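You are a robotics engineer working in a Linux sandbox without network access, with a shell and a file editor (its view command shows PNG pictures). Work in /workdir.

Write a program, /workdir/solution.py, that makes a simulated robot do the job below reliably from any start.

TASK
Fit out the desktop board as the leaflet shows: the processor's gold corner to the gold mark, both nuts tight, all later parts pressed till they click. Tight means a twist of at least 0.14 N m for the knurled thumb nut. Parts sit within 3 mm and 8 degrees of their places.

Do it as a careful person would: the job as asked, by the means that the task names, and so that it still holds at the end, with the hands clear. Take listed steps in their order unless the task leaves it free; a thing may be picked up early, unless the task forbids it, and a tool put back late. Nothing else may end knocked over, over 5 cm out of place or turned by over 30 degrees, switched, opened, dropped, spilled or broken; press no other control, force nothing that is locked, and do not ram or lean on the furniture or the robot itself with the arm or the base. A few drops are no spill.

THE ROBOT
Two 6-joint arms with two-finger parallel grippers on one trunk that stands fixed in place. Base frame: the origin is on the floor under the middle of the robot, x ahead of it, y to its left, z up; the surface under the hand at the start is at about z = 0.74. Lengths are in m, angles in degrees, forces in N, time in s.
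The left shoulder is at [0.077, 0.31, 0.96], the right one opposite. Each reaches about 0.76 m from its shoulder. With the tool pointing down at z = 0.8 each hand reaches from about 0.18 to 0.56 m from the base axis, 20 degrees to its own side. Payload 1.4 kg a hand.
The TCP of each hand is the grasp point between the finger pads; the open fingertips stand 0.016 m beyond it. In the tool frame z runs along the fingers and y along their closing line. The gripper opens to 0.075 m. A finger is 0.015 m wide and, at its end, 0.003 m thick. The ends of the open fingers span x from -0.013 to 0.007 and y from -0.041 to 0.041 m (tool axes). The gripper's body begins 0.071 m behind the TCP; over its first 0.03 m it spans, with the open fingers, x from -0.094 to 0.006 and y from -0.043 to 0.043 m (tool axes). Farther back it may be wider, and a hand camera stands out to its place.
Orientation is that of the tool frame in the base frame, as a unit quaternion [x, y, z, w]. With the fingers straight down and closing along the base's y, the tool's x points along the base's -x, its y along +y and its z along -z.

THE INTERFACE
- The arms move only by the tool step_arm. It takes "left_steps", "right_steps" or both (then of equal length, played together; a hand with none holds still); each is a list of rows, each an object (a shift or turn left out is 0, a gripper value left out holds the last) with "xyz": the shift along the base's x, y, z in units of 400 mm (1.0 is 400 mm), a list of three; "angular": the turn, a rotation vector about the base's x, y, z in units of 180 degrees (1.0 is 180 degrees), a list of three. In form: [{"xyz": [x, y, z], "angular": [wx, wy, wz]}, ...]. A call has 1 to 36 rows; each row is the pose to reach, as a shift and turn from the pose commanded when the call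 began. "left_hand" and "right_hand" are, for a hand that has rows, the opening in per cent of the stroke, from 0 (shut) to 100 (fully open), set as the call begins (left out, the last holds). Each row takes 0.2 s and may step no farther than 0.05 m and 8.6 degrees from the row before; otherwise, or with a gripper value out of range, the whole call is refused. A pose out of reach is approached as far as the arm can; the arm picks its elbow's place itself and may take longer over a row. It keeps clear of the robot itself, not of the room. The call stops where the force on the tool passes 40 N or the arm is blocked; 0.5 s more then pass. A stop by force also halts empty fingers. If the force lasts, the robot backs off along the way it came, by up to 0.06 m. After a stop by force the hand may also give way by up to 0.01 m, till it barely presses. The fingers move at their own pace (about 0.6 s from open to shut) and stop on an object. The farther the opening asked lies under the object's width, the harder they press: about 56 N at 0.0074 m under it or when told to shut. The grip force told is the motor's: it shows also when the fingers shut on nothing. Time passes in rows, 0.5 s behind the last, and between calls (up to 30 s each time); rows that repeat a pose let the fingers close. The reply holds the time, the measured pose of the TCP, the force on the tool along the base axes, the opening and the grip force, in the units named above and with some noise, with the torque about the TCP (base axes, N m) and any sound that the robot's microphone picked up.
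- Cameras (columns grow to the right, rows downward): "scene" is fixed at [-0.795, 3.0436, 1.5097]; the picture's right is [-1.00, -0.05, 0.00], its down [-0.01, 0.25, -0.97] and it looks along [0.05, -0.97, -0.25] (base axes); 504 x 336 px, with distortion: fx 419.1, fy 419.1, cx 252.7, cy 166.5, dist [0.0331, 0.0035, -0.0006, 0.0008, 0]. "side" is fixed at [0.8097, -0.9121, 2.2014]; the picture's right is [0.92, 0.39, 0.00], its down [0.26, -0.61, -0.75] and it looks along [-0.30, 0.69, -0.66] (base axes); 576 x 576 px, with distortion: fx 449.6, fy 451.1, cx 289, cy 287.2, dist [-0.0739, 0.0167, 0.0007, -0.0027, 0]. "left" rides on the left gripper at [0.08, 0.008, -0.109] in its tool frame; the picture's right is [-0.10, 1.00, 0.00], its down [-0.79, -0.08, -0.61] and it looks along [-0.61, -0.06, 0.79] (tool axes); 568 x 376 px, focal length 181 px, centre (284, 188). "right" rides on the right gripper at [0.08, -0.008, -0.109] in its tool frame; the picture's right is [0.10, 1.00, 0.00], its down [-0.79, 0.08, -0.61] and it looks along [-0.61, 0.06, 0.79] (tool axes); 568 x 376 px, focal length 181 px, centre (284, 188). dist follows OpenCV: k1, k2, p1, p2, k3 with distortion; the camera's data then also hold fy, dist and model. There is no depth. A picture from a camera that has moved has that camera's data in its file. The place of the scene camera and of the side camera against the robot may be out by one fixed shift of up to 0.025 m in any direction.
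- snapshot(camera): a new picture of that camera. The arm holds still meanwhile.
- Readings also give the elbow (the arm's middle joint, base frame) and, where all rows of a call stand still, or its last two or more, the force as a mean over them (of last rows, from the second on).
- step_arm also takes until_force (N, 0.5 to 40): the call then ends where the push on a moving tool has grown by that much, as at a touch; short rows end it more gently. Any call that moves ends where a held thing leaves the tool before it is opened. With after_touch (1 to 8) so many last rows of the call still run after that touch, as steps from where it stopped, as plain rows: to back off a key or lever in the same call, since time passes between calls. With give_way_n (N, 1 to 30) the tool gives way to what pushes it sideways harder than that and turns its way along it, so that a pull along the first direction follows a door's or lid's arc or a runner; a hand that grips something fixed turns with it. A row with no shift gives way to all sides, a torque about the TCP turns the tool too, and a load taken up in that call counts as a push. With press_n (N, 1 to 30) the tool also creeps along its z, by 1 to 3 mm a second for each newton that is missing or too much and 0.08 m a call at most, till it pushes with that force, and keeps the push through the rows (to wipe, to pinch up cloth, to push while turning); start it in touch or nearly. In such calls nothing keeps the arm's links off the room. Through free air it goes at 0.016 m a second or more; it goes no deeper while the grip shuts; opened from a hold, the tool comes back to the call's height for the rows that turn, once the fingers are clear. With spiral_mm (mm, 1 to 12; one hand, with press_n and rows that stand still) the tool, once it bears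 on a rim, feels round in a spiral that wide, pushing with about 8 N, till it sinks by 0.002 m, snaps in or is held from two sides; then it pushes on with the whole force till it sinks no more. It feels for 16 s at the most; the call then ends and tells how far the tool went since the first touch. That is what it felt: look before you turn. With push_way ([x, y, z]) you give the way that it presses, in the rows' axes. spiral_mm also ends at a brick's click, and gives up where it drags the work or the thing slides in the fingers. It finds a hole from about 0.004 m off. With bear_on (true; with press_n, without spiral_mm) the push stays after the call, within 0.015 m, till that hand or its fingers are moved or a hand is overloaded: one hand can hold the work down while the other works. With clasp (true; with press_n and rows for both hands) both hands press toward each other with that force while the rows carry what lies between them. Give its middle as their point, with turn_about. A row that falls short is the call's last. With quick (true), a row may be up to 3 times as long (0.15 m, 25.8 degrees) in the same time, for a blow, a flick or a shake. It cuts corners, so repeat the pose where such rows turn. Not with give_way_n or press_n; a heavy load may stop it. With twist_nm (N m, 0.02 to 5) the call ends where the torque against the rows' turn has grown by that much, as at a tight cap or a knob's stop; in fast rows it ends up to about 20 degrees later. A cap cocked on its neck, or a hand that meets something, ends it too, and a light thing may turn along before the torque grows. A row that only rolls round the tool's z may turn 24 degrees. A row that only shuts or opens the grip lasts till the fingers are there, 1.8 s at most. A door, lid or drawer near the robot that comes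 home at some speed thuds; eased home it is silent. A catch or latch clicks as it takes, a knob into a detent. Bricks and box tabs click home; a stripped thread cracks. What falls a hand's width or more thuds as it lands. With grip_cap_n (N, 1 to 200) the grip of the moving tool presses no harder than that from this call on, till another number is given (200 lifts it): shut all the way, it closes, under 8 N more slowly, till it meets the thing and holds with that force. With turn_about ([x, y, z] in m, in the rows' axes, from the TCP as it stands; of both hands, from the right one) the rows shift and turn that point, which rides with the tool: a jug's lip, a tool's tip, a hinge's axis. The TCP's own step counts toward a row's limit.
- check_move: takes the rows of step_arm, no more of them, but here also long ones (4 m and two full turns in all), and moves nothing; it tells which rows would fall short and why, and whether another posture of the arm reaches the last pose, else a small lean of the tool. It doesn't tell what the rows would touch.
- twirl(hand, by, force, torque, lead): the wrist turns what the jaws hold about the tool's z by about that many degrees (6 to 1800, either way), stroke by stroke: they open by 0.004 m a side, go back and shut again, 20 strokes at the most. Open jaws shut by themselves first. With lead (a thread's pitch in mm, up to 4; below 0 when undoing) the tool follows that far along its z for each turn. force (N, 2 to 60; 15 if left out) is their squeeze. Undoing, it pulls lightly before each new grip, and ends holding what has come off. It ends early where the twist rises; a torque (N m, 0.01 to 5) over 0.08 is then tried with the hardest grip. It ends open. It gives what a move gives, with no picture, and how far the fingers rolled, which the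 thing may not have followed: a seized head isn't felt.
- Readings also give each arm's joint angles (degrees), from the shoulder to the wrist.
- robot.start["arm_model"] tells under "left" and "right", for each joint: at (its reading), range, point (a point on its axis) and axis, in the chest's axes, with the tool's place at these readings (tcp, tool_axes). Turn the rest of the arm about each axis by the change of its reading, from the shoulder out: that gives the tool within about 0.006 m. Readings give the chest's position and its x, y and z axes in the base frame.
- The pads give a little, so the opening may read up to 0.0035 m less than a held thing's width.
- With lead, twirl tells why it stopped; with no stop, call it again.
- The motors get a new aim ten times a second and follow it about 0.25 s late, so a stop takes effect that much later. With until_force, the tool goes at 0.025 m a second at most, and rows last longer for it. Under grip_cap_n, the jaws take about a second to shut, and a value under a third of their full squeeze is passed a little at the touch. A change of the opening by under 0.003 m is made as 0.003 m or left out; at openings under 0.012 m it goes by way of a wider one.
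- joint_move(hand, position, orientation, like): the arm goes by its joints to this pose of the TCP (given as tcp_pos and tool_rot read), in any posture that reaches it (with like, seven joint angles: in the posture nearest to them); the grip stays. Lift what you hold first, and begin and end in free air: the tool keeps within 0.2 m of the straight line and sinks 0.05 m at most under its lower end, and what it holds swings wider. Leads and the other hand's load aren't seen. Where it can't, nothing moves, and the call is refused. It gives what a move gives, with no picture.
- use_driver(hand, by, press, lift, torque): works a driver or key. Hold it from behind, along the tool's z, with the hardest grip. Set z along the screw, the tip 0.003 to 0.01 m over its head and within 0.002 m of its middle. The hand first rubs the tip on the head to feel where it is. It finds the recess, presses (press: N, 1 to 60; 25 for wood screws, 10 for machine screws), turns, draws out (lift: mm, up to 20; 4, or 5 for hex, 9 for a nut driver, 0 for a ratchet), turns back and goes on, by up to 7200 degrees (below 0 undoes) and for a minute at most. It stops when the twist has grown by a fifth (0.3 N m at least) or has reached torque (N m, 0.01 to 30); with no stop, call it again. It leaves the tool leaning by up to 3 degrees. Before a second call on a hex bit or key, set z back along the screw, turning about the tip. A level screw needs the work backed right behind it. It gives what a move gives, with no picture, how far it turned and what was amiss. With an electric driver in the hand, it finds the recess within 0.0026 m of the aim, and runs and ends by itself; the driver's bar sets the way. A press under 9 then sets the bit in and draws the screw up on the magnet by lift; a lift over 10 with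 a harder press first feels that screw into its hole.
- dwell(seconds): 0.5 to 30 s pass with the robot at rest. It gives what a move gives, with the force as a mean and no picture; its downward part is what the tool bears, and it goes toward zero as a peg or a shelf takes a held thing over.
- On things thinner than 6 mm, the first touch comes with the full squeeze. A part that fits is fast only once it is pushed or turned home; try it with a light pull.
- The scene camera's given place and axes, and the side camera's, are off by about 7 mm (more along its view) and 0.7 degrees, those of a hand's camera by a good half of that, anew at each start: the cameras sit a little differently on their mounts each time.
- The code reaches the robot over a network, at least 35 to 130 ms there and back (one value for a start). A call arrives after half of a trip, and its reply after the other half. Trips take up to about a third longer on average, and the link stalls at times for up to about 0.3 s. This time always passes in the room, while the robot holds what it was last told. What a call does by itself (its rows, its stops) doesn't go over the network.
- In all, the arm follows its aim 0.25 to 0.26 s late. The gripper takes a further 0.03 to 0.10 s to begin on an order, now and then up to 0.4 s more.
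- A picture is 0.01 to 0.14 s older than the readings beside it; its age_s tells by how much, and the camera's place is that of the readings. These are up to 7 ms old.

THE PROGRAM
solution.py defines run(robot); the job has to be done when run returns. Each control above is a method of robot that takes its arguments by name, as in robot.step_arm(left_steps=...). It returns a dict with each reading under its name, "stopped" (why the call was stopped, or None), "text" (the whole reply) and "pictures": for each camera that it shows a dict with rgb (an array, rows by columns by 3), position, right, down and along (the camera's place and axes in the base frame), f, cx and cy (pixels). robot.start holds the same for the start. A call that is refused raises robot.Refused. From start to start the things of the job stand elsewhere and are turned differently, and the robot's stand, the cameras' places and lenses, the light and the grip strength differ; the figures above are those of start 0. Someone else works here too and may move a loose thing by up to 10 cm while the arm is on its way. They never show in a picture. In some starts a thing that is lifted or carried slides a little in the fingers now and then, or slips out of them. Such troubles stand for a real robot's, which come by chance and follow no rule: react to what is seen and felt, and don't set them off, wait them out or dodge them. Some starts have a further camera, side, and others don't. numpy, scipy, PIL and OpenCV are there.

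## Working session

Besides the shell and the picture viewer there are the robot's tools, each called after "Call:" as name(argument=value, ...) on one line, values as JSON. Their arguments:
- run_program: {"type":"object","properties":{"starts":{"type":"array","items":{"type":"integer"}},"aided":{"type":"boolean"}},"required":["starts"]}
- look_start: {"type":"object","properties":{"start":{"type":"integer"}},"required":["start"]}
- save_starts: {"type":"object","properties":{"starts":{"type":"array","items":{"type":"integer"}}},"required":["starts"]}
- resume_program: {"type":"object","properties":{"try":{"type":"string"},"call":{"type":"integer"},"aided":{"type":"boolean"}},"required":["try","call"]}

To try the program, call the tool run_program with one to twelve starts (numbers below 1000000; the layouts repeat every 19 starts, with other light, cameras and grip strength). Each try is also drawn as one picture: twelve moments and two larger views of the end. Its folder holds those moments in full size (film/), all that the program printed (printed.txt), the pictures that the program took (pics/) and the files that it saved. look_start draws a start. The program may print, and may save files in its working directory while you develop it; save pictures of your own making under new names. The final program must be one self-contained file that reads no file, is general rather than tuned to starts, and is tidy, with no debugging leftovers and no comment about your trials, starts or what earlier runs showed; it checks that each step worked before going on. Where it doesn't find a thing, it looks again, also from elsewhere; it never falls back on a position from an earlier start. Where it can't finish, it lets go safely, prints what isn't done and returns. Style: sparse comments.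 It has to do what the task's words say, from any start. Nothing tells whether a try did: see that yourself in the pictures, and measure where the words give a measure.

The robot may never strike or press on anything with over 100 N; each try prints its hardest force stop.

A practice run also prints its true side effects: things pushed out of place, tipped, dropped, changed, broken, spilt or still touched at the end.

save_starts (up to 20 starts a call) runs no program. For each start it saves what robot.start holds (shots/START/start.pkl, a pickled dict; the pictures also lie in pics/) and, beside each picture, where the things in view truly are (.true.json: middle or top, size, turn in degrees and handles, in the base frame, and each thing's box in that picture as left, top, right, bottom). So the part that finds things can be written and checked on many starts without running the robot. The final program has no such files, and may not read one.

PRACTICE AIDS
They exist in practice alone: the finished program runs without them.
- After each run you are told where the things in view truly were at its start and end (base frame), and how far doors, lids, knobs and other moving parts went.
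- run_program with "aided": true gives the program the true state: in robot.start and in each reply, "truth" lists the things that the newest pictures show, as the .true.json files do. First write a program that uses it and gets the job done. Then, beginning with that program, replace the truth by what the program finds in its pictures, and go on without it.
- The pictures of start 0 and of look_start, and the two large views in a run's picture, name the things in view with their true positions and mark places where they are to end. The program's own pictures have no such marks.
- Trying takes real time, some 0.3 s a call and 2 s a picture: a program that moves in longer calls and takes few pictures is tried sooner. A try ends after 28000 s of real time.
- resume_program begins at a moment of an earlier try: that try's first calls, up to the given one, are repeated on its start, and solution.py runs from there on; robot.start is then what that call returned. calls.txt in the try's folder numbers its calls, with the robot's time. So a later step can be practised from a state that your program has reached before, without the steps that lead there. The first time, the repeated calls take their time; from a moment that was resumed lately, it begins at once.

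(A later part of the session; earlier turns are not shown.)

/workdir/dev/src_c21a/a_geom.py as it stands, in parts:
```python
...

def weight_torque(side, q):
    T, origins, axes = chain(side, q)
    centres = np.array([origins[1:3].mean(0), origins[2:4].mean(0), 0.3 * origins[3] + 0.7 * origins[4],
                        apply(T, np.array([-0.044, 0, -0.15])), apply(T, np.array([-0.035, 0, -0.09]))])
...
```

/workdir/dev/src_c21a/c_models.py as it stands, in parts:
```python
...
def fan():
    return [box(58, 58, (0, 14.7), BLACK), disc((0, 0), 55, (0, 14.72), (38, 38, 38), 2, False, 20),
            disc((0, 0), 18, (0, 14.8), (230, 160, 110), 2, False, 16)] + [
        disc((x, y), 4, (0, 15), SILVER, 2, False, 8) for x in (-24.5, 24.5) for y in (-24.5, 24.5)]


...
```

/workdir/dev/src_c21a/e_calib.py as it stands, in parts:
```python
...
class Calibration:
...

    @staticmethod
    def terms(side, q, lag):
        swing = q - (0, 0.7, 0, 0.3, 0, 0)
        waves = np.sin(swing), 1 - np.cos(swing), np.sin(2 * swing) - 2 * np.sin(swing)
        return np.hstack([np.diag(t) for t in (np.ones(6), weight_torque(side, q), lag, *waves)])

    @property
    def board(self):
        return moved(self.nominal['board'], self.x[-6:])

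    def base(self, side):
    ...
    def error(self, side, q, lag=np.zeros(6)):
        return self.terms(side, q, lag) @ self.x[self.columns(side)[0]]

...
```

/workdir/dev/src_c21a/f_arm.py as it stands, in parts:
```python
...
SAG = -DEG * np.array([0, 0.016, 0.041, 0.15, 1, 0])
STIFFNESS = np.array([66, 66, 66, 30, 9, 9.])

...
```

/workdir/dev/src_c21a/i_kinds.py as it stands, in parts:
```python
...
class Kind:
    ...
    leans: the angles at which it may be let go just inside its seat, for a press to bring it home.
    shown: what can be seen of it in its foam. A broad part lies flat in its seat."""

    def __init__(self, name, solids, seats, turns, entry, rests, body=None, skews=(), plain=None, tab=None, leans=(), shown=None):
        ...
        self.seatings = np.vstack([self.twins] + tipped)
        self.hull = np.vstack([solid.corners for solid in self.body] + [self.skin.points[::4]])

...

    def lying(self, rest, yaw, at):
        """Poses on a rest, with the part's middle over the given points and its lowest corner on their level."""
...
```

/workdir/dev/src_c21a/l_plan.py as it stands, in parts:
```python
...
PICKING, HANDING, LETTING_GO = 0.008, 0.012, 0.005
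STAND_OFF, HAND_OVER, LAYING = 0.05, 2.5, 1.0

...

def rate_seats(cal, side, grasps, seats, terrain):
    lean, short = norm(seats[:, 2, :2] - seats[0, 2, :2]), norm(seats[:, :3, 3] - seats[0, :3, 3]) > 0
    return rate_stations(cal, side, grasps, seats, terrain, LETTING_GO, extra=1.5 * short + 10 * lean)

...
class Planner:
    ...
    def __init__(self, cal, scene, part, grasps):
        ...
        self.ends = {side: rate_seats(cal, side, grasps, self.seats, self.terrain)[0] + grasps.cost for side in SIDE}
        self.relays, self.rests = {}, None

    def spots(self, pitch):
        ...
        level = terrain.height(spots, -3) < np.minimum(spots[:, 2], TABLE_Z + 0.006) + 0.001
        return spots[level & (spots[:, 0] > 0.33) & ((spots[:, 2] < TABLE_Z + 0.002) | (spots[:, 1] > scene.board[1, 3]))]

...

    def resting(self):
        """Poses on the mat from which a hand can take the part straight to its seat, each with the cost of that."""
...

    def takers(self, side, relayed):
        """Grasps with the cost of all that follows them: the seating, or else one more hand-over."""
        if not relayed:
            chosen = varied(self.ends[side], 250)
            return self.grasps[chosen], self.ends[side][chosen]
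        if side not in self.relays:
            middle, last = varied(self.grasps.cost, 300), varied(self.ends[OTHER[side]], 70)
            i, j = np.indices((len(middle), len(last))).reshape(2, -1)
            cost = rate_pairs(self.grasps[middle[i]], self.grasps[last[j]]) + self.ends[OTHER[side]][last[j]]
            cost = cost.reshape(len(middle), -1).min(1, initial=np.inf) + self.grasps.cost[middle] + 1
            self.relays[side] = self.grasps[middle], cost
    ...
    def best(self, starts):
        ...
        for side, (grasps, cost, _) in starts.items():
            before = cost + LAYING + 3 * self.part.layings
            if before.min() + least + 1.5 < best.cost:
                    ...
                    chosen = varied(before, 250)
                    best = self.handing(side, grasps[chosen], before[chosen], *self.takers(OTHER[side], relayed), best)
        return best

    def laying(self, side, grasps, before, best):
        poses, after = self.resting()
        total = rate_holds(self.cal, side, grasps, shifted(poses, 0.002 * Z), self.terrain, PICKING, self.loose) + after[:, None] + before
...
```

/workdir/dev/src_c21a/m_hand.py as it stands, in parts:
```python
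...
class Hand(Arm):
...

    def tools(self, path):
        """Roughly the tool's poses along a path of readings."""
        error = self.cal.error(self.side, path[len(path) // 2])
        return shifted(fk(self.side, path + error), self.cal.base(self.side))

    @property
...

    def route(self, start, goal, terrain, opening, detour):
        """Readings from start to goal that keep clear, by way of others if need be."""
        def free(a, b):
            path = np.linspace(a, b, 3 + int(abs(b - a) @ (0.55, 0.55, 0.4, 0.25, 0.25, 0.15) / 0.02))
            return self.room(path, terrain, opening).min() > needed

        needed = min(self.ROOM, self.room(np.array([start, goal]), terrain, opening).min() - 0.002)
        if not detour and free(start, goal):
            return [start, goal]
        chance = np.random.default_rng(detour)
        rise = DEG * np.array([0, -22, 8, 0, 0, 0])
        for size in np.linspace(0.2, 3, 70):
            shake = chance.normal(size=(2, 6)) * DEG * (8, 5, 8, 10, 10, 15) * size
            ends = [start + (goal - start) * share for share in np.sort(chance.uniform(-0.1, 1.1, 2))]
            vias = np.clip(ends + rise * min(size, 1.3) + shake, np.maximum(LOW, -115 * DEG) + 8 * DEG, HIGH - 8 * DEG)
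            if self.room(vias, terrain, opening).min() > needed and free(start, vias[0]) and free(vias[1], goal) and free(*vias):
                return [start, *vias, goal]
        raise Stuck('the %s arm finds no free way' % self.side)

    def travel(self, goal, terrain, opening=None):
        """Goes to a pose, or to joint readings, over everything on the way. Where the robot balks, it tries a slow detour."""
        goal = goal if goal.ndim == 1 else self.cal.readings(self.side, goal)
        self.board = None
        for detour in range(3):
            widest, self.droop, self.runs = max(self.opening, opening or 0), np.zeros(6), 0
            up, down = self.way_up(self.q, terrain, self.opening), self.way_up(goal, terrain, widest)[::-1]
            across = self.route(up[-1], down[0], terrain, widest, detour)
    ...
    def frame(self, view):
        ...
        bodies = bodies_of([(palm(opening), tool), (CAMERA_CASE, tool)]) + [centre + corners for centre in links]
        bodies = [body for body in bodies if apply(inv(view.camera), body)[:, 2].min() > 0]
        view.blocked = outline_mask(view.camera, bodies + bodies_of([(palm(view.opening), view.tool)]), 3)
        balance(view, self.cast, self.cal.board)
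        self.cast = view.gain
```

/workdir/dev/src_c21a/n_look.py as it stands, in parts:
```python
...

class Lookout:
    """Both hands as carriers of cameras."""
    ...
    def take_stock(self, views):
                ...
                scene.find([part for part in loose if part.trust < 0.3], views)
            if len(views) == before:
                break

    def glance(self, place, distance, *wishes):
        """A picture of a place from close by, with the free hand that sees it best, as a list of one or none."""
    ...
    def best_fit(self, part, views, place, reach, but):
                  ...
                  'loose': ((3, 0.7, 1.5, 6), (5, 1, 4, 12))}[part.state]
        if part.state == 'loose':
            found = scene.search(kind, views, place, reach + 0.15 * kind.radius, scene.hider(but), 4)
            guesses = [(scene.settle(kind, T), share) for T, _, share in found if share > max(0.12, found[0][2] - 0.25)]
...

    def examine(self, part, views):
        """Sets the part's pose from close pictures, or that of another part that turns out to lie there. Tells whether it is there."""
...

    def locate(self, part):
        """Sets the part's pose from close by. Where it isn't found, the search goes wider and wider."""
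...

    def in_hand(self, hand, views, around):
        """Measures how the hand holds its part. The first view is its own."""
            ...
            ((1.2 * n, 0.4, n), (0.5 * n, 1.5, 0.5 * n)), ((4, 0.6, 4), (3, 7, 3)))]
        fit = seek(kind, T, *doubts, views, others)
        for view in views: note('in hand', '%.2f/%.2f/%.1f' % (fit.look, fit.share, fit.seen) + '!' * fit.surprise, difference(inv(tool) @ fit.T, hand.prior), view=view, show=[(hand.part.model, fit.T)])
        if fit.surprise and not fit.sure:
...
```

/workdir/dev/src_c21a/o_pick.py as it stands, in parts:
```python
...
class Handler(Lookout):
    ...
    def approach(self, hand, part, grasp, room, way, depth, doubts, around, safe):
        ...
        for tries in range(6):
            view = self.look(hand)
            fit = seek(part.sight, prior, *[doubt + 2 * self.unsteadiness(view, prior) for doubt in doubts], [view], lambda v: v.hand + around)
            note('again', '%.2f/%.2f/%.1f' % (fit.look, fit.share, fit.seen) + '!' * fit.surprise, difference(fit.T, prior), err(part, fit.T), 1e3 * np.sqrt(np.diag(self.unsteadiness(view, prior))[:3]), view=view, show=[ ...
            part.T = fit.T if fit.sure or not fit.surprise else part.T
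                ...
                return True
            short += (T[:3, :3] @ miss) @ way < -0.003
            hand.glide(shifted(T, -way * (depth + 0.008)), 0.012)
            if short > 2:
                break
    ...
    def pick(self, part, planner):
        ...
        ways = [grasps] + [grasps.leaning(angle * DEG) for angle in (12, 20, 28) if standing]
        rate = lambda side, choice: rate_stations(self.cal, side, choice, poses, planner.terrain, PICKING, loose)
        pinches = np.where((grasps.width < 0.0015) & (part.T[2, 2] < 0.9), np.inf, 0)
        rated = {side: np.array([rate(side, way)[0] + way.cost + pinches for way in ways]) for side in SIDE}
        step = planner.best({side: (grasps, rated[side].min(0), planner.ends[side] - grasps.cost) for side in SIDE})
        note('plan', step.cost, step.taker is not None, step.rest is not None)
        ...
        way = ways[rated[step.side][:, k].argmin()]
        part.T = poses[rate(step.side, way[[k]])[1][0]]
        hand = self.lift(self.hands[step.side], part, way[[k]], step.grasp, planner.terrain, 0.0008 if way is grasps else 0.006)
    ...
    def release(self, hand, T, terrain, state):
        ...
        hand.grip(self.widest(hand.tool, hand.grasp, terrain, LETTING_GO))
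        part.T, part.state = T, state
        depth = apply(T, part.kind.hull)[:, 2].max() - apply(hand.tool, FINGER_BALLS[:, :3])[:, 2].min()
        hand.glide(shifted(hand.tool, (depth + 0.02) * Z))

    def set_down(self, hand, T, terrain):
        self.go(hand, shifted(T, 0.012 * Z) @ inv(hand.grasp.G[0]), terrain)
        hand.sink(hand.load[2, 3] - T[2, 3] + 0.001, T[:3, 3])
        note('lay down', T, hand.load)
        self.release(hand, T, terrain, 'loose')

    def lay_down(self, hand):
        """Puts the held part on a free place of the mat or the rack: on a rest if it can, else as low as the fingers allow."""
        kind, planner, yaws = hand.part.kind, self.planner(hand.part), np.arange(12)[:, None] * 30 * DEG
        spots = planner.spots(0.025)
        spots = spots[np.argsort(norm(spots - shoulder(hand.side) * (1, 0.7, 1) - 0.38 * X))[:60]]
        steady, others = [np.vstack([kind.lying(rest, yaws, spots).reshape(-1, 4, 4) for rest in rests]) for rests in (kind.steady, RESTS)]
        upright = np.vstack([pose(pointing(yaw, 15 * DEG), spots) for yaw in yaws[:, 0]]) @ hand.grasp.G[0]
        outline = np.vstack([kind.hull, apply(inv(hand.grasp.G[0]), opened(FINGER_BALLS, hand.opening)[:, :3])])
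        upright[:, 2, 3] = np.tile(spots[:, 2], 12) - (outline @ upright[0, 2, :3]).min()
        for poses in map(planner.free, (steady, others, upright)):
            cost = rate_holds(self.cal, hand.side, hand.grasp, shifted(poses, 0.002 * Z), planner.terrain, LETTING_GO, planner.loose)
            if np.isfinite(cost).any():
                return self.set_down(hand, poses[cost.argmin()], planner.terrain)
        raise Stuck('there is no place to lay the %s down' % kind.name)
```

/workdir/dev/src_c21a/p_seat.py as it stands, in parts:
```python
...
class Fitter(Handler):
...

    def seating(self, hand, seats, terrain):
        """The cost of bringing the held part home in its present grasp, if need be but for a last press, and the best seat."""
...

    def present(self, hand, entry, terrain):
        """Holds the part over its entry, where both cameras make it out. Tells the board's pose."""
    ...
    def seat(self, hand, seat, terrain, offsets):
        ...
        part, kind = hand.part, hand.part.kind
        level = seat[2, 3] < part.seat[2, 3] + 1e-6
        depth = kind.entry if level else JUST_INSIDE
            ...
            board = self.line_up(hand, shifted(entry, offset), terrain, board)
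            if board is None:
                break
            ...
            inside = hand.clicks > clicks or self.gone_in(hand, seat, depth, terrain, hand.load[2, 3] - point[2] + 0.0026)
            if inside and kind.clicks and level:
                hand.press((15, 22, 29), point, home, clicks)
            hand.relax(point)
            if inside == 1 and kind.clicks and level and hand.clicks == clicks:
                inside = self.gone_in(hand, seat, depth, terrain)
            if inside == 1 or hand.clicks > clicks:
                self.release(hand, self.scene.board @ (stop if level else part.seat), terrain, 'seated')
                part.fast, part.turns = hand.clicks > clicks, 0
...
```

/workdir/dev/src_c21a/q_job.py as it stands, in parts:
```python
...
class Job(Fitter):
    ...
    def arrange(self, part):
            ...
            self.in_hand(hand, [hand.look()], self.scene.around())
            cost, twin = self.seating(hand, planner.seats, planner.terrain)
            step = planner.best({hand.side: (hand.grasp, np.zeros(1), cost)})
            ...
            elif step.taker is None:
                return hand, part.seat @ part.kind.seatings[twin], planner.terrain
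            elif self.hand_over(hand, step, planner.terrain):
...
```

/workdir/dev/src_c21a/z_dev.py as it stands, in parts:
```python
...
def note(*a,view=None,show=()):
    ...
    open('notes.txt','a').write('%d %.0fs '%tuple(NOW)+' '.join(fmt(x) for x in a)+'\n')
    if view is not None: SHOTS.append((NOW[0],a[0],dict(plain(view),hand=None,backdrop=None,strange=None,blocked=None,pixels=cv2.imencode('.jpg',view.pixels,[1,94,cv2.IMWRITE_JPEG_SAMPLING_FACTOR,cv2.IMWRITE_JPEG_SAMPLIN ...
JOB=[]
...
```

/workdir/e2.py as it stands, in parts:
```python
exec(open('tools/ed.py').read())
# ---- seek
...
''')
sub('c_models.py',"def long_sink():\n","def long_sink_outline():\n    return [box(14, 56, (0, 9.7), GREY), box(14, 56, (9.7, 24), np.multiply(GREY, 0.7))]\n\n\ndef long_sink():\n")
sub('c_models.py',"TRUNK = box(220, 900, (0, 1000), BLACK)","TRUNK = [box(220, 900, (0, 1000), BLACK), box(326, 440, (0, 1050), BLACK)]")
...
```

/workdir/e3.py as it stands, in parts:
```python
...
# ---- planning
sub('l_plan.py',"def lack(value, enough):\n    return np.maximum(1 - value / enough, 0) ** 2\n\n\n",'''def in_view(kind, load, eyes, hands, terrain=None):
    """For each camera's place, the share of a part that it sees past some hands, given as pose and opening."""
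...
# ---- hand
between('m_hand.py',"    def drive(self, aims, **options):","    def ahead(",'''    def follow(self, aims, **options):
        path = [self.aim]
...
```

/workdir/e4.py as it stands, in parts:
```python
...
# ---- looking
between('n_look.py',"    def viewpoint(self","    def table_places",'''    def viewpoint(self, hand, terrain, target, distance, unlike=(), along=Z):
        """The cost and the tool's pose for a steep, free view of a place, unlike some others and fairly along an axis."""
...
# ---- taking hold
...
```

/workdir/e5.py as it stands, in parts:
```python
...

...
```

```bash
cd /workdir && cat > e1.py <<'EOF'
exec(open('tools/ed.py').read())
sub('f_arm.py','[66, 66, 66, 30, 9, 9.]','[66, 66, 66, 15, 9, 9.]')
sub('c_models.py','disc((0, 0), 55, (0, 14.72)','disc((0, 0), 55, (5, 14.72)')
sub('c_models.py','disc((0, 0), 18, (0, 14.8)','disc((0, 0), 18, (5, 14.8)')
sub('c_models.py','disc((x, y), 4, (0, 15), SILVER','disc((x, y), 4, (5, 15), SILVER')
between('a_geom.py','    centres = np.array([origins[1:3]',None,'''    shares = np.array([[0, 0.5, 0.5, 0, 0, 0], [0, 0, 0.5, 0.5, 0, 0], [0, 0, 0, 0.3, 0.7, 0]])
    centres = np.concatenate([shares @ origins, apply(T, np.array([[-0.044, 0, -0.15], [-0.035, 0, -0.09]]))], -2)
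    weights = -9.81 * np.array([1.4, 1.0, 0.45, 0.4, 0.65]) * (np.arange(5) >= np.arange(6)[:, None] - 1)
    return (axes * np.cross(weights @ centres - weights.sum(1)[:, None] * origins, Z)).sum(-1)

''')
between('e_calib.py','    @staticmethod\n    def terms','    @property\n    def board','''    @staticmethod
    def factors(side, q, lag):
        swing = q - (0, 0.7, 0, 0.3, 0, 0)
        waves = np.sin(swing), 1 - np.cos(swing), np.sin(2 * swing) - 2 * np.sin(swing)
        return np.stack(np.broadcast_arrays(1, weight_torque(side, q), lag, *waves), -2)

    def terms(self, side, q, lag):
        return np.hstack([np.diag(factor) for factor in self.factors(side, q, lag)])

''')
sub('e_calib.py','return self.terms(side, q, lag) @ self.x[self.columns(side)[0]]','return (self.factors(side, q, lag) * self.x[self.columns(side)[0]].reshape(6, 6)).sum(-2)')
between('m_hand.py','    def tools(self, path):','    @property\n    def load','''    def tools(self, path):
        """The tool's poses along a path of readings."""
        return self.cal.tool(self.side, path)

''')
between('m_hand.py','    def route(self','    def travel(self','''    def route(self, start, goal, terrain, opening, detour):
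        """Readings from start to goal that keep clear, by way of others if need be."""
        def room(*stops):
            least = self.room(np.array(stops), terrain, opening).min()
            for a, b in zip(stops, stops[1:]):
                if least > max(best[0], 0):
                    path = np.linspace(a, b, 3 + int(abs(b - a) @ (0.55, 0.55, 0.4, 0.25, 0.25, 0.15) / 0.02))
                    least = min(least, self.room(path, terrain, opening).min())
            return least

        needed = min(self.ROOM, self.room(np.array([start, goal]), terrain, opening).min() - 0.002)
        best, chance, rise = (-1, None), np.random.default_rng(detour), DEG * np.array([0, -22, 8, 0, 0, 0])
        for size in [0] * (not detour) + list(np.linspace(0.2, 3, 70)) + list(np.linspace(0.05, 1.5, 60)):
            shake = chance.normal(size=(2, 6)) * DEG * (8, 5, 8, 10, 10, 15) * size
            ends = [start + (goal - start) * share for share in np.sort(chance.uniform(-0.1, 1.1, 2))]
            vias = np.clip(ends + rise * min(size, 1.3) + shake, np.maximum(LOW, -115 * DEG) + 8 * DEG, HIGH - 8 * DEG)
            stops = [start, *vias, goal] if size else [start, goal]
            best = max(best, (room(*stops), stops), key=lambda way: way[0])
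            if best[0] > needed:
                break
        if best[0] < min(needed, 0.005):
            raise Stuck('the %s arm finds no free way' % self.side)
        return best[1]

''')
sub('m_hand.py','self.way_up(self.q, terrain, self.opening), self.way_up','self.way_up(self.q, terrain, widest), self.way_up')
sub('m_hand.py','if least > max(best[0], 0):','if least > best[0]:')
between('m_hand.py','        bodies = [body for body in bodies if apply','        balance(view','''        view.arm = [body for body in bodies if apply(inv(view.camera), body)[:, 2].min() > 0]
        view.palm = outline_mask(view.camera, bodies_of([(palm(view.opening), view.tool)]), 3)
        view.blocked = view.palm | outline_mask(view.camera, view.arm, 3)
''')
sub('n_look.py','class Lookout:','''def uncover(view, point):
    """Leaves only so much of the other arm masked as is nearer than a point."""
    eye = view.camera[:3, 3]
    view.blocked = view.palm | outline_mask(view.camera, [body for body in view.arm if norm(body.mean(0) - eye) < norm(point - eye)], 3)


class Lookout:''')
sub('n_look.py','''        fit = seek(kind, T, *doubts, views, others)
        for view in views: note('in hand\'''','''        for view in views:
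            uncover(view, apply(T, kind.model.middle))
        fit = seek(kind, T, *doubts, views, others)
        for view in views: note('in hand\'''')
sub('o_pick.py','''            view = self.look(hand)
            fit = seek(part.sight''','''            view = self.look(hand)
            uncover(view, part.middle)
            fit = seek(part.sight''')
sub('z_dev.py','hand=None,backdrop=None','hand=None,arm=None,palm=None,backdrop=None')
sub('o_pick.py','''            short += (T[:3, :3] @ miss) @ way < -0.003
''','''            miss = T[:3, :3] @ miss
            short += miss @ way < -0.003
            if short == 2 and way[2] == -1 and norm(miss[:2]) < 0.003 < miss[2] < 0.009:
                prior = shifted(prior, 0.7 * miss[2] * Z)
''')
sub('o_pick.py','if short > 2:','if short > 3:')
EOF
python3 e1.py && cat > t140.py <<'EOF'
exec(open('/workdir/tools/dev.py').read())
new=weight_torque
src=open('dev/src_c21a/a_geom.py').read();exec(src[src.index('def weight_torque'):])
q=np.random.default_rng(0).normal(size=(5,6))
print(abs(new('left',q)-np.array([weight_torque('left',x) for x in q])).max(),new('left',q[0]).shape)
EOF
cat tools/base.py; python3 t140.py; python3 t131.py 2>&1 | cut -c1-330 | tail; cat tools/off.py
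```

```text
import sys,os,glob,pickle,time
os.chdir('/workdir');sys.path.insert(0,'/workdir')
for _f in sorted(glob.glob('src/[a-y]_*.py')): exec(compile(open(_f).read(),_f,'exec'))
from show import snaps,img,sheet
np.set_printoptions(precision=2,suppress=True,linewidth=170)
def gam(im,g=.6): return (255*np.clip(im/255,0,1)**g).astype(np.uint8)
def load8():
    ids,C=pickle.load(open('poses8.pkl','rb'));S=snaps('004_start8');return [img(S[i]) for i in ids],C
def outline(im,things,C,frame,k=5,g=.6,col=(255,255,0)):
    u0,v0,u1,v1=frame
    o=cv2.resize(gam(im[v0:v1,u0:u1],g),None,fx=k,fy=k,interpolation=cv2.INTER_CUBIC)
    if things:
        c,f,n,ow=render(things,C,frame,k);c=c[f]
        e=np.zeros(f.shape,bool);e[1:]|=abs(c[1:]-c[:-1]).max(2)>3;e[:,1:]|=abs(c[:,1:]-c[:,:-1]).max(2)>3
        o[e]=(o[e]*.45+np.array(col)*.55).astype(np.uint8)
    return o[::-1,::-1]
sys.modules['sol']=sys.modules['__main__']
def mmdeg(d): return np.r_[d[:3]*1e3,d[3:]/DEG]
def data(s):
    cal,V=pickle.load(open('data/s%d.pkl'%s,'rb'))
    for v in V:
        v.blocked=outline_mask(v.camera,bodies_of([(palm(v.opening),v.tool)]),3);v.hand=[(fingers(v.opening),v.tool)];v.backdrop=None
        balance(v,np.ones(3),cal.board)
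    return cal,V
def mosaic(cal,V,x,y,z,pitch=.001,power=6):
    g=np.stack(np.meshgrid(np.arange(x[1],x[0],-pitch),np.arange(y[1],y[0],-pitch),indexing='ij'),-1);p=apply(cal.board,np.c_[g.reshape(-1,2),np.full(g[...,0].size,z)]).reshape(g.shape[:2]+(3,));tot=0;wt=1e-9
    for v in V:
        px=project(v.camera,p);d=p-v.camera[:3,3];ok=(d@v.camera[:3,2]>.01)&(px>0).all(-1)&(px<(567,375)).all(-1)&(sample(v.blocked|outline_mask(v.camera,bodies_of(v.hand),2),px)==0)
        w=(ok*(-d[...,2]/norm(d)**2/5)**power)[...,None];tot=tot+w*sample(v.pixels/v.gain,px);wt=wt+w
    return np.clip(tot/wt,0,255).astype(np.uint8)
import json
def truth(s):
    th={}
    for f in glob.glob(f'shots/{s}/pics/*.true.json'):
        for t in json.load(open(f))['things']: th[(t['name'],tuple(t['centre']))]=t
    return list(th.values())
3.552713678800501e-15 (6,)

left [-47.  34.  54. -81.  17. -85.] [35.  7.  8. 76.  1.  0.] at[272 439 977] z[-0.1  -0.02 -0.99] y[-0.56  0.83  0.04] 0.021 [ 8.  7. 16. 24. 15. 23. 21. 20. 21. 26. 26. 26. 26. 26. 26. 26. 26. 26. 26. 26. 26. 26. 26. 26. 26.] [ 7.8 26. ]
^^^^^^^^^^^^^^^^^^^
  File "src/m_hand.py", line 67, in play
    reply = super().play(path, opening, **options)
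  File "src/f_arm.py", line 81, in play
    reply = self.robot.step_arm(**call, **options)
  File "<string>", line 12, in call
AttributeError: 'NoRobot' object has no attribute 'step_arm'

exec(open('/workdir/tools/dev.py').read())
def layout(s):
    f='data/job%d.pkl'%s
    if not os.path.exists(f):
        job=job_of('037_start39','after_processor');cal,V=data(s);job.cal=cal
        job.steps=leaflet();job.kinds=[k for st in job.steps for k in st]
        for h in job.hands.values(): h.cal=cal;h.q=h.aim=h.parking;h.part=None
        job.scene=Scene(cal.board,job.kinds,V);job.scene.find([p for p in job.scene.parts if p.state=='loose'],V)
        job.scene.floor=None;job.scene.views=[];job.library={};dump(job,f)
    return resume(NoRobot(),f)
class Done(Exception): pass
GR={}
def grasps_cached(kind):
    if kind.name not in GR: GR[kind.name]=grasps_of(kind)
    g=GR[kind.name];return Grasps(g.G,g.width,g.cost.copy(),g.play)
```

```bash
cd /workdir && cat > e2.py <<'EOF'
exec(open('tools/ed.py').read())
# kinds
sub('i_kinds.py','''        self.hull = np.vstack''','''        self.cants = np.vstack([pose(ry(a * DEG)) @ self.twins for a in (-6, -3, 3, 6)])[:99 * bool(skews)]
        self.hull = np.vstack''')
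sub('i_kinds.py','''    def lying(self, rest''','''    def lies_as_usual(self, T):
        return any(RESTS[rest][2] @ T[2, :3] > 0.9 for rest in self.usual)

    def lying(self, rest''')
sub('i_kinds.py','''    shown: what can be seen''','''    cants: leans that a slot allows. shown: what can be seen''')
# planner
sub('l_plan.py','STAND_OFF, HAND_OVER, LAYING = 0.05, 2.5, 1.0','''STAND_OFF, HAND_OVER, PINCH = 0.05, 2.5, 0.0015
LAYING = {'clock cell': 14, 'drive heat sink': 7, 'stick drive': 4, 'long heat sink': 4}''')
sub('l_plan.py','''def rate_seats(''','''def rate_picks(cal, side, grasps, poses, terrain, loose):
    """Like rate_holds, for taking a part up. The bracket of a card that lies flat gives no hold."""
    pinches = (grasps.width < PINCH) & (poses[:, 2, 2:3] < 0.9)
    return np.where(pinches, np.inf, rate_holds(cal, side, grasps, poses, terrain, PICKING, loose))


def rate_seats(''')
sub('l_plan.py','self.relays, self.rests = {}, None','self.relays, self.rests, self.effort = {}, None, 1')
sub('l_plan.py','''        return spots[level & (spots[:, 0] > 0.33) & ((spots[:, 2] < TABLE_Z + 0.002) | (spots[:, 1] > scene.board[1, 3]))]''',
'''        rack = (spots[:, 1] > scene.board[1, 3]) & bool(self.kind.turns)
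        return spots[level & (spots[:, 0] > 0.33) & ((spots[:, 2] < TABLE_Z + 0.002) | rack)]''')
between('l_plan.py','    def resting(self):','    def takers(','''    def straight(self, poses):
        """For each pose at rest, the cost of taking the part from there straight to its seat."""
        cost = np.full(len(poses), np.inf)
        for side, chosen in [(side, varied(self.ends[side], 100)) for side in SIDE]:
            picks = rate_picks(self.cal, side, self.grasps[chosen], poses, self.terrain, self.loose)
            cost = np.minimum(cost, (picks + self.ends[side][chosen]).min(1, initial=np.inf))
        return cost + 2 * (apply(poses, self.kind.hull)[..., 2].min(1) > TABLE_Z + 0.002)

    def prospects(self, poses):
        """Roughly the cost of going on from each pose at rest. For hand-overs it is best if both arms can take the part."""
        grasps = self.grasps[varied(self.grasps.cost, 300)]
        picks = [(rate_picks(self.cal, side, grasps, poses, self.terrain, self.loose) + grasps.cost).min(1) for side in SIDE]
        least = min(30, *[ends.min() for ends in self.ends.values()])
        return np.minimum(self.straight(poses), least + 5 + np.minimum(picks, 20).mean(0) + np.minimum(np.min(picks, 0), 30))

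    def resting(self):
        """Poses on the mat from which a hand can take the part straight to its seat, each with the cost of that."""
        if self.rests is None:
            spots, chance, found = self.spots(0.02), np.random.default_rng(self.part.layings), []
            spots = spots[(self.terrain.height(spots, -1) < TABLE_Z + 0.012) & (spots[:, 0] < 0.62) & (abs(spots[:, 1]) < 0.42)]
            for rest in self.kind.steady:
                poses = self.kind.lying(rest, chance.uniform(0, 2 * np.pi, (12, len(spots))), spots).reshape(-1, 4, 4)
                poses = chance.permutation(self.free(poses))[:700]
                cost = self.straight(poses)
                found.append((poses[varied(cost, 35)], cost[varied(cost, 35)]))
            self.rests = [np.concatenate(a) for a in zip(*found)]
        return self.rests

''')
sub('l_plan.py','chosen = varied(self.ends[side], 250)','chosen = varied(self.ends[side], 250 * self.effort)')
sub('l_plan.py','varied(self.grasps.cost, 300), varied(self.ends[OTHER[side]], 70)','varied(self.grasps.cost, 300 * self.effort), varied(self.ends[OTHER[side]], 70 * self.effort)')
sub('l_plan.py','before = cost + LAYING + 3 * self.part.layings','before = cost + LAYING.get(self.kind.name, 2.5) + 3 * self.part.layings')
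sub('l_plan.py','''*self.takers(OTHER[side], relayed), best)
        return best''','''*self.takers(OTHER[side], relayed), best)
        if best.side is None and self.effort == 1 and min(cost.min() for _, cost, _ in starts.values()) + least < np.inf:
            self.relays, self.effort = {}, 2
            return self.best(starts)
        return best''')
sub('l_plan.py','''            cost = rate_pairs(self.grasps[middle[i]], self.grasps[last[j]]) + self.ends[OTHER[side]][last[j]]
''','''            pairs = [rate_pairs(self.grasps[middle[i[k:k + 5000]]], self.grasps[last[j[k:k + 5000]]]) for k in range(0, len(i) + 1, 5000)]
            cost = np.concatenate(pairs) + self.ends[OTHER[side]][last[j]]
''')
# pick
between('o_pick.py','        rate = lambda side, choice','        step = planner.best','''        rate = lambda side, choice: rate_picks(self.cal, side, choice, poses, planner.terrain, loose)
        rated = {side: np.array([rate(side, way).min(0) + way.cost for way in ways]) for side in SIDE}
''')
sub('o_pick.py','poses[rate(step.side, way[[k]])[1][0]]','poses[rate(step.side, way[[k]]).argmin()]')
sub('o_pick.py','part.T, part.state = T, state\n','part.T, part.state, part.trust = T, state, 1\n')
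between('o_pick.py','    def set_down(',None,'''    def set_down(self, hand, T, terrain):
        self.go(hand, shifted(T, 0.012 * Z) @ inv(hand.grasp.G[0]), terrain)
        hand.run_in(shifted(T, 0.007 * Z) @ inv(hand.grasp.G[0]), terrain)
        hand.sink(hand.load[2, 3] - T[2, 3] + 0.001, T[:3, 3])
        note('lay down', T, hand.load)
        self.release(hand, shifted(T, (hand.load[:3, 3] - T[:3, 3]) * (1, 1, 0)), terrain, 'loose')

    def lay_down(self, hand):
        """Puts the held part on a free place of the mat or the rack: on a rest if it can, else as low as the fingers allow."""
        kind, planner, yaws = hand.part.kind, self.planner(hand.part), np.arange(12)[:, None] * 30 * DEG
        spots = planner.spots(0.025)
        spots = spots[np.argsort(norm(spots - shoulder(hand.side) * (1, 0.4, 1) - 0.33 * X))[:110]]
        steady, others = [np.vstack([kind.lying(rest, yaws, spots).reshape(-1, 4, 4) for rest in rests]) for rests in (kind.steady, RESTS)]
        upright = np.vstack([pose(pointing(yaw, 15 * DEG), spots) for yaw in yaws[:, 0]]) @ hand.grasp.G[0]
        outline = np.vstack([kind.hull, apply(inv(hand.grasp.G[0]), opened(FINGER_BALLS, hand.opening)[:, :3])])
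        upright[:, 2, 3] = np.tile(spots[:, 2], 12) - (outline @ upright[0, 2, :3]).min()
        for poses in map(planner.free, (steady, others, upright)):
            cost = rate_holds(self.cal, hand.side, hand.grasp, shifted(poses, 0.002 * Z), planner.terrain, LETTING_GO, planner.loose)[:, 0]
            chosen = varied(cost, 120) if len(cost) else []
            if len(chosen):
                hand.part.layings += 1
                return self.set_down(hand, poses[chosen[np.argmin(cost[chosen] + planner.prospects(poses[chosen]))]], planner.terrain)
        raise Stuck('there is no place to lay the %s down' % kind.name)
''')
# seat
between('p_seat.py','    def seating(','    def present(','''    def seating(self, hand, terrain, board, near=None):
        """The cost of bringing the held part home in its present grasp, if need be but for a last press, and the best seat."""
        seats = hand.part.seat @ np.vstack([hand.part.kind.seatings, hand.part.kind.cants])
        extra = 0 if near is None else np.where(abs(seats - near).max((1, 2)) < 0.22, 0, np.inf)
        for short in (0, 0.002):
            cost, k = rate_seats(self.cal, hand.side, hand.grasp, shifted(board @ seats, short * Z), terrain, extra)
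            if np.isfinite(cost[0]):
                break
        return cost + 1500 * short, seats[k[0]]

''')
sub('l_plan.py','def rate_seats(cal, side, grasps, seats, terrain):','def rate_seats(cal, side, grasps, seats, terrain, extra=0):')
sub('l_plan.py','extra=1.5 * short + 10 * lean)','extra=extra + 1.5 * short + 10 * lean)')
between('p_seat.py','        level = seat[2, 3] <','            if board is None:','''        board, first = self.present(hand, seat, terrain), hand.prior.copy()
        for offset in offsets:
            distance, angle = kind.apart(hand.grasp.G[0], first)
            if distance > 0.002 or angle > 3 * DEG:
                cost, seat = self.seating(hand, terrain, board, seat)
                if angle > 10 * DEG or np.isinf(cost[0]):
                    break
            level = seat[2, 3] < part.seat[2, 3] + 1e-6
            depth = kind.entry if level else JUST_INSIDE
            firm = level and kind.clicks and norm((apply(inv(hand.grasp.G[0]), ANCHOR))[:2]) < 0.035
            board = self.line_up(hand, shifted(seat, depth * Z + offset), terrain, board)
''')
sub('p_seat.py','''        board, first = self.present(hand, seat, terrain), hand.prior.copy()''','''        first = hand.grasp.G[0].copy()
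        board = self.present(hand, shifted(seat, kind.entry * Z), terrain)''')
sub('p_seat.py','if inside and kind.clicks and level:','if inside and firm:')
sub('p_seat.py','if inside == 1 and kind.clicks and level and hand.clicks == clicks:','if inside == 1 and firm and hand.clicks == clicks:')
sub('p_seat.py','self.scene.board @ (stop if level else part.seat)','shifted(self.scene.board @ part.seat, kind.stop * Z)')
sub('q_job.py','cost, twin = self.seating(hand, planner.seats, planner.terrain)','cost, seat = self.seating(hand, planner.terrain, self.scene.board)')
sub('q_job.py','return hand, part.seat @ part.kind.seatings[twin], planner.terrain','return hand, seat, planner.terrain')
# looking
between('n_look.py','        if part.state == \'loose\':\n            found = scene.search','    def examine(','''        known = part.trust == 1 and part.T is not None and norm(part.middle - place) < 0.001
        if part.state == 'loose' and not (known and kind.name == 'clock cell'):
            found = scene.search(kind, views, place, reach + 0.15 * kind.radius, scene.hider(but), 4)
            guesses = [(scene.settle(kind, T), share) for T, _, share in found if share > max(0.12, found[0][2] - 0.25)]
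            if known and all(kind.apart(T, part.T)[1] > 15 * DEG for T, _ in guesses):
                guesses.append((part.T, max(found[0][2] - 0.1, 0.15)))
        fits = [(seek(part.sight, T, *[lying_doubt(part, T, *doubt) + self.unsteadiness(views[0], T) for doubt in doubts], views, others), share)
                for T, share in guesses]
        fits.sort(key=lambda f: -f[0].worth - 0.5 * f[1] - 0.08 * kind.lies_as_usual(f[0].T))
        note('examine', kind.name, [(f.look, f.share, share) for f, share in fits], fits and fits[0][0].T, fits and err(part, fits[0][0].T), view=views[-1], show=[(part.model, f.T) for f, _ in fits])
        if not fits or not fits[0][0].sure or fits[0][0].look + fits[0][1] / 2 < 0.65 - 0.15 * known:
            return 0, None
        fit = fits[0][0]
        still = known and np.less(kind.apart(fit.T, part.T), (0.005, 10 * DEG)).all()
        strict = part.state == 'loose' and kind.name not in HARD_TO_SEE and not still
        return (fit.look + fit.share / 2) / (0.95 if strict else 0.72), dot_up(kind, fit.T, views, others)

''')
between('n_look.py','    def locate(self','    def in_hand(','''    def confirm(self, part, views):
        """Looks closely at where the part should be, and sets its pose. Tells whether it is there."""
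        unlike = [view for view in views if norm(view.camera[:3, 3] - part.middle) < 0.2 + part.kind.radius]
        for _ in range(2):
            close = self.close_up(part, unlike) if part.T is not None else []
            views += close
            unlike += close
            self.scene.review(close, part)
            if close and self.examine(part, close):
                self.scene.find_missing(close, 0.3)
                return True
        return False

    def wider_looks(self, last):
        """More and more pictures round a place and then of the whole table, each time with the least share that is worth a look."""
        if last is not None:
            yield self.glance(last, 0.26), 0.35
            yield [view for shift in 0.08 * np.array([X, Y, -X, -Y]) for view in self.glance(last + shift, 0.2)], 0.2
        for least in (0.15, 0.1):
            views = [view for side in SIDE for place in self.table_places(side) for view in self.glance(place, 0.1 + 0.8 * least)]
            yield self.take_stock(views), least

    def locate(self, part):
        """Sets the part's pose from close by. Where it isn't found, the search goes wider and wider."""
        scene, views = self.scene, []
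        if part.T is not None:
            last, trusted = part.middle, part.trust == 1 or part.state != 'loose'
            if self.confirm(part, views):
                return
            if part.state == 'home':
                pad = scene.pads[part.home[0]][1]
                views += [view for x in (-0.08, 0.08) for view in self.glance(apply(pad, x * X), 0.24)]
                scene.find_pad(part.home[0], views, scene.grounds(views))
                note('pad', difference(scene.pads[part.home[0]][1], pad))
                if self.confirm(part, views):
                    return
            part.decoys += [last] * (not trusted)
            part.lose(last)
        last = part.last
        for more, least in self.wider_looks(last):
            views += more
            for _ in range(2):
                if part.T is None:
                    scene.find_missing(views[-24:], least)
                    note('refind', least, part.T)
                if part.T is not None:
                    place = part.middle
                    if self.confirm(part, views):
                        return
                    part.decoys.append(place)
                    part.lose(last)
            part.decoys = part.decoys * (least > 0.15)
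        raise Stuck('the %s was not found' % part.kind.name)

''')
sub('n_look.py','''            if len(views) == before:
                break
''','''            if len(views) == before:
                break
        return views
''')
EOF
python3 e2.py && ./mk.sh x16.py && (time python3 t86.py "range(0,7)" > o1.txt 2>&1 & python3 t86.py "range(7,13)" > o2.txt 2>&1 & python3 t86.py "range(13,19)" > o3.txt 2>&1; wait); cat o1.txt o2.txt o3.txt | cut -c1-330; nproc
```

```text
0 [561  25] proc 3/3 sock 2/3 cool 0/0 thum 0/inf thum 0/1 fan 1/1 squa 1/19r long 0/6r long 0/4h cloc 1/2 stic 9/11 driv 2/3 memo 0/0 memo 1/1 secu 1/16h buzz 2/8r star 1/16h wire 2/9h netw 1/6h vide 2/10h
1 [562 -75] proc 2/2 sock 2/2 cool 0/1 thum 0/0 thum 0/? fan 0/inf squa 2/5r long 0/4 long 0/5h cloc 7/12 stic 11/15 driv 3/4 memo 0/0 memo 1/1 secu 5/26h buzz 4/9r star 2/inf wire 1/5h netw 1/6h vide 2/9h
2 [511 -26] proc 3/3 sock 2/2 cool 0/1 thum 0/2 thum 0/8h fan 0/? squa 1/3 long 0/4h long 0/4h cloc 1/1 stic 7/7 driv 1/1 memo 0/0 memo 0/0 secu 1/12h buzz 1/9r star 1/11h wire 0/5h netw 0/6h vide 2/9h
3 [513 -74] proc 2/2 sock 2/2 cool 0/0 thum 0/1 thum 0/7h fan 0/2 squa 1/10 long 0/4h long 0/3 cloc 1/1 stic 7/7 driv 1/1 memo 0/0 memo 0/0 secu 2/11h buzz 2/inf star 1/10h wire 0/5h netw 1/6h vide 2/9h
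4 [512 -24] proc 2/2 sock 2/2 cool 0/0 thum 0/0 thum 0/? fan 0/1 squa 1/1 long 0/5h long 0/5h cloc 1/1 stic 7/7 driv 1/1 memo 0/0 memo 0/0 secu 1/16h buzz 1/14h star 1/8h wire 1/5h netw 1/6h vide 2/9h
5 [562 -74] proc 2/2 sock 2/2 cool 0/1 thum 0/7h thum 0/2 fan 0/1 squa 2/3 long 0/4h long 0/6h cloc 3/8 stic 11/12 driv 3/3 memo 0/0 memo 1/1 secu 4/18h buzz 3/8r star 2/11h wire 1/6h netw 1/7h vide 2/9h
6 [511 -75] proc 2/2 sock 2/2 cool 0/0 thum 0/0 thum 0/? fan 0/0 squa 1/inf long 0/3 long 0/5h cloc 1/2 stic 7/7 driv 1/1 memo 0/0 memo 0/0 secu 2/14h buzz 2/8r star 1/10h wire 0/5h netw 0/6h vide 2/9h
rss 422
7 [ 511 -125] proc 2/2 sock 2/2 cool 0/0 thum 0/0 thum 0/18h fan 0/inf squa 1/3 long 0/4h long 0/5h cloc 1/3 stic 7/7 driv 1/1 memo 0/0 memo 0/1 secu 1/16h buzz 2/8r star 1/8h wire 0/5h netw 0/5h vide 2/3
8 [512 -26] proc 3/3 sock 2/2 cool 0/0 thum 0/1 thum 0/1 fan 0/1 squa 1/1 long 0/4 long 0/4h cloc 1/1 stic 7/7 driv 1/1 memo 0/0 memo 0/0 secu 2/inf buzz 1/4 star 1/9h wire 0/5h netw 0/6h vide 2/9h
9 [512 -76] proc 2/2 sock 2/2 cool 0/0 thum 0/0 thum 0/8h fan 0/inf squa 1/2 long 0/6h long 0/6r cloc 1/3 stic 6/6 driv 1/1 memo 0/0 memo 1/1 secu 2/14h buzz 2/9r star 1/8h wire 0/5h netw 0/5h vide 2/9h
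10 [512 -74] proc 2/2 sock 2/2 cool 0/0 thum 0/0 thum 0/4 fan 0/1 squa 1/7 long 0/4h long 0/4h cloc 1/1 stic 7/7 driv 1/1 memo 0/0 memo 0/0 secu 2/12h buzz 2/5 star 1/10h wire 0/5h netw 0/15h vide 2/9h
11 [612 -23] proc 3/3 sock 3/3 cool 0/1 thum 1/1 thum 0/1 fan 1/inf squa 4/5 long 0/4h long 0/5h cloc 10/inf stic inf/inf driv 9/9 memo 0/0 memo 1/1 secu 11/inf buzz 5/9r star 5/19h wire 6/13h netw 1/7h vide 2/21h
12 [512 -25] proc 2/2 sock 2/2 cool 0/0 thum 0/2 thum 0/0 fan 0/0 squa 1/1 long 0/4h long 0/4h cloc 1/1 stic 7/7 driv 1/1 memo 0/0 memo 0/0 secu 1/12h buzz 2/8r star 1/21h wire 0/8h netw 0/9h vide 2/9h
rss 423
13 [562 -75] proc 2/2 sock 2/2 cool 0/0 thum 0/0 thum 0/2 fan 0/? squa 1/4 long 0/6h long 0/5h cloc 2/12 stic 7/7 driv 1/1 memo 0/0 memo 1/1 secu 6/inf buzz 3/9r star 2/11h wire 1/10h netw 1/6h vide 2/9h
14 [511 -74] proc 2/2 sock 2/2 cool 0/0 thum 0/0 thum 0/1 fan 0/1 squa 1/5 long 0/? long 0/? cloc 1/2 stic 7/7 driv 1/1 memo 0/0 memo 0/0 secu 1/9h buzz 2/5 star 1/9h wire 0/5h netw 0/6h vide 2/9h
15 [561 -75] proc 2/2 sock 2/2 cool 0/1 thum 0/inf thum 0/1 fan 0/1 squa 2/4 long 0/4h long 0/inf cloc 3/8 stic 8/8 driv 2/2 memo 0/0 memo 1/1 secu 4/inf buzz 3/8r star 2/10h wire 1/5h netw 1/7h vide 2/9h
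16 [561  25] proc 3/3 sock 2/2 cool 0/1 thum 0/2 thum 0/0 fan 1/3 squa 1/1 long 0/3 long 0/5h cloc 1/4 stic 11/13 driv 3/3 memo 0/0 memo 1/1 secu 2/10h buzz 2/8r star 1/inf wire 3/8h netw 1/7h vide 2/9h
17 [ 562 -125] proc 2/2 sock 2/2 cool 0/0 thum 0/0 thum 0/21h fan 0/2 squa 1/2 long 0/5h long 0/inf cloc 1/16 stic 7/7 driv 1/1 memo 0/0 memo 1/1 secu 3/11h buzz 4/8r star 2/inf wire 1/5h netw 1/6h vide 2/9h
18 [562 -77] proc 2/2 sock 2/2 cool 0/inf thum 0/0 thum 0/? fan 0/2 squa 2/5r long 0/4h long 0/inf cloc 5/13 stic 8/8 driv 2/2 memo 0/0 memo 1/1 secu 7/inf buzz 4/13r star 5/18h wire 1/10h netw 1/6h vide 2/9h
rss 424
2
real	5m15.049s
user	3m44.292s
sys	0m0.696s
```

```bash
cd /workdir && grep -h -c "drag " runs/047*/notes.txt | tr '\n' ' '; for r in runs/047*; do echo "== ${r##*/}"; grep -E "^[0-9]+ [0-9]+s (drag|dragged|=====)" $r/notes.txt | grep -B1 "drag" | grep -v "^--" | cut -c1-150; done
```

```text
0 1 6 0 0 1 6 0 1 0 0 == 047_start88
== 047_start89
112 269s ===== security module 0
115 278s drag left 26 at[696  86 764] z[ 0.73 -0.24 -0.64] y[0.69 0.3  0.66] [-49.9   2.9   0. ]mm
124 306s dragged [-44.6  -0.1  -2.5]mm [ 8.3 -3.2 -1.8]
== 047_start90
378 774s ===== long heat sink 1
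380 781s drag right 25 at[ 758 -333  768] z[ 0.73 -0.04 -0.68] y[ 0.68 -0.04  0.73] [-0.1   0.03  0.  ]
396 820s dragged [-0.1   0.02 -0.02] [ 7.5 -1.6 -2.6]
403 831s drag right 25 at[ 758 -331  768] z[ 0.73 -0.04 -0.68] y[ 0.68 -0.04  0.73] [-0.1   0.03  0.  ]
412 859s dragged [-0.1   0.03 -0.02] [ 7.6 -2.2 -1.7]
419 870s drag right 25 at[ 758 -331  768] z[ 0.73 -0.04 -0.68] y[ 0.68 -0.04  0.73] [-0.1   0.03  0.  ]
425 893s dragged [-0.1   0.02 -0.02] [ 8.3 -1.7 -1.4]
432 904s drag right 25 at[ 757 -331  768] z[ 0.73 -0.04 -0.68] y[ 0.68 -0.04  0.73] [-0.1   0.03  0.  ]
438 928s dragged [-0.1   0.02 -0.02] [ 8.8 -1.5 -1.8]
445 938s drag right 25 at[ 757 -331  768] z[ 0.73 -0.04 -0.68] y[ 0.68 -0.04  0.73] [-0.1   0.03  0.  ]
457 973s dragged [-0.1   0.03 -0.02] [ 8.2 -2.8 -2.5]
464 984s drag right 25 at[ 757 -341  769] z[ 0.71 -0.17 -0.68] y[0.7  0.1  0.71] [-0.1   0.03  0.  ]
476 1017s dragged [-0.1   0.02 -0.02] [ 8.9 -1.7 -2.1]
== 047_start91
== 047_start92
== 047_start93
436 1188s ===== start button 0
439 1201s drag left 25 at[667  62 775] z[ 0.6  -0.12 -0.79] y[0.8  0.11 0.59] [-64.  -28.5   0. ]mm
449 1228s dragged [-66.1 -20.9 -18.3]mm [ 9.9 -2.  -0.9]
== 047_start94
102 247s ===== cooler 0
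108 269s drag right 28 at[ 755 -472  786] z[ 0.83 -0.05 -0.56] y[-0.55 -0.23 -0.8 ] [-47.4  44.5   0. ]mm
118 300s dragged [-60.5  44.7 -32.2]mm [ 6.5 -1.7 -3.4]
125 310s drag right 28 at[ 749 -464  786] z[ 0.8  -0.04 -0.6 ] y[-0.59 -0.23 -0.77] [-40.4  37.3   0. ]mm
131 330s dragged [-43.4  35.1 -12.7]mm [ 6.4 -2.5 -1.6]
138 341s drag right 28 at[ 748 -463  785] z[ 0.8  -0.04 -0.6 ] y[-0.59 -0.23 -0.77] [-36.8  33.8   0. ]mm
144 361s dragged [-34.6  29.2  -3.5]mm [ 7.8 -2.6 -0.5]
638 1355s ===== long heat sink 1
641 1365s drag left 42 at[743 234 767] z[ 0.84 -0.26 -0.47] y[-0.36  0.38 -0.85] [-11.8  84.2   0. ]mm
656 1404s drag left 42 at[742 230 767] z[ 0.84 -0.26 -0.47] y[-0.36  0.38 -0.85] [-11.7  84.2   0. ]mm
666 1433s dragged [-14.6  78.5 -15.5]mm [-11.4  -3.6   7.4]
680 1464s drag left 33 at[737 257 768] z[ 0.82 -0.39 -0.42] y[-0.11  0.61 -0.78] [-30.8  68.4   0. ]mm
== 047_start95
== 047_start96
146 331s ===== fan 0
150 343s drag right 25 at[ 734 -368  771] z[ 0.69  0.06 -0.72] y[-0.67 -0.32 -0.67] [-79.7   7.2   0. ]mm
156 374s dragged [-76.4   6.8  -4.3]mm [ 7.7 -0.3 -0.1]
== 047_start97
== 047_start98
```

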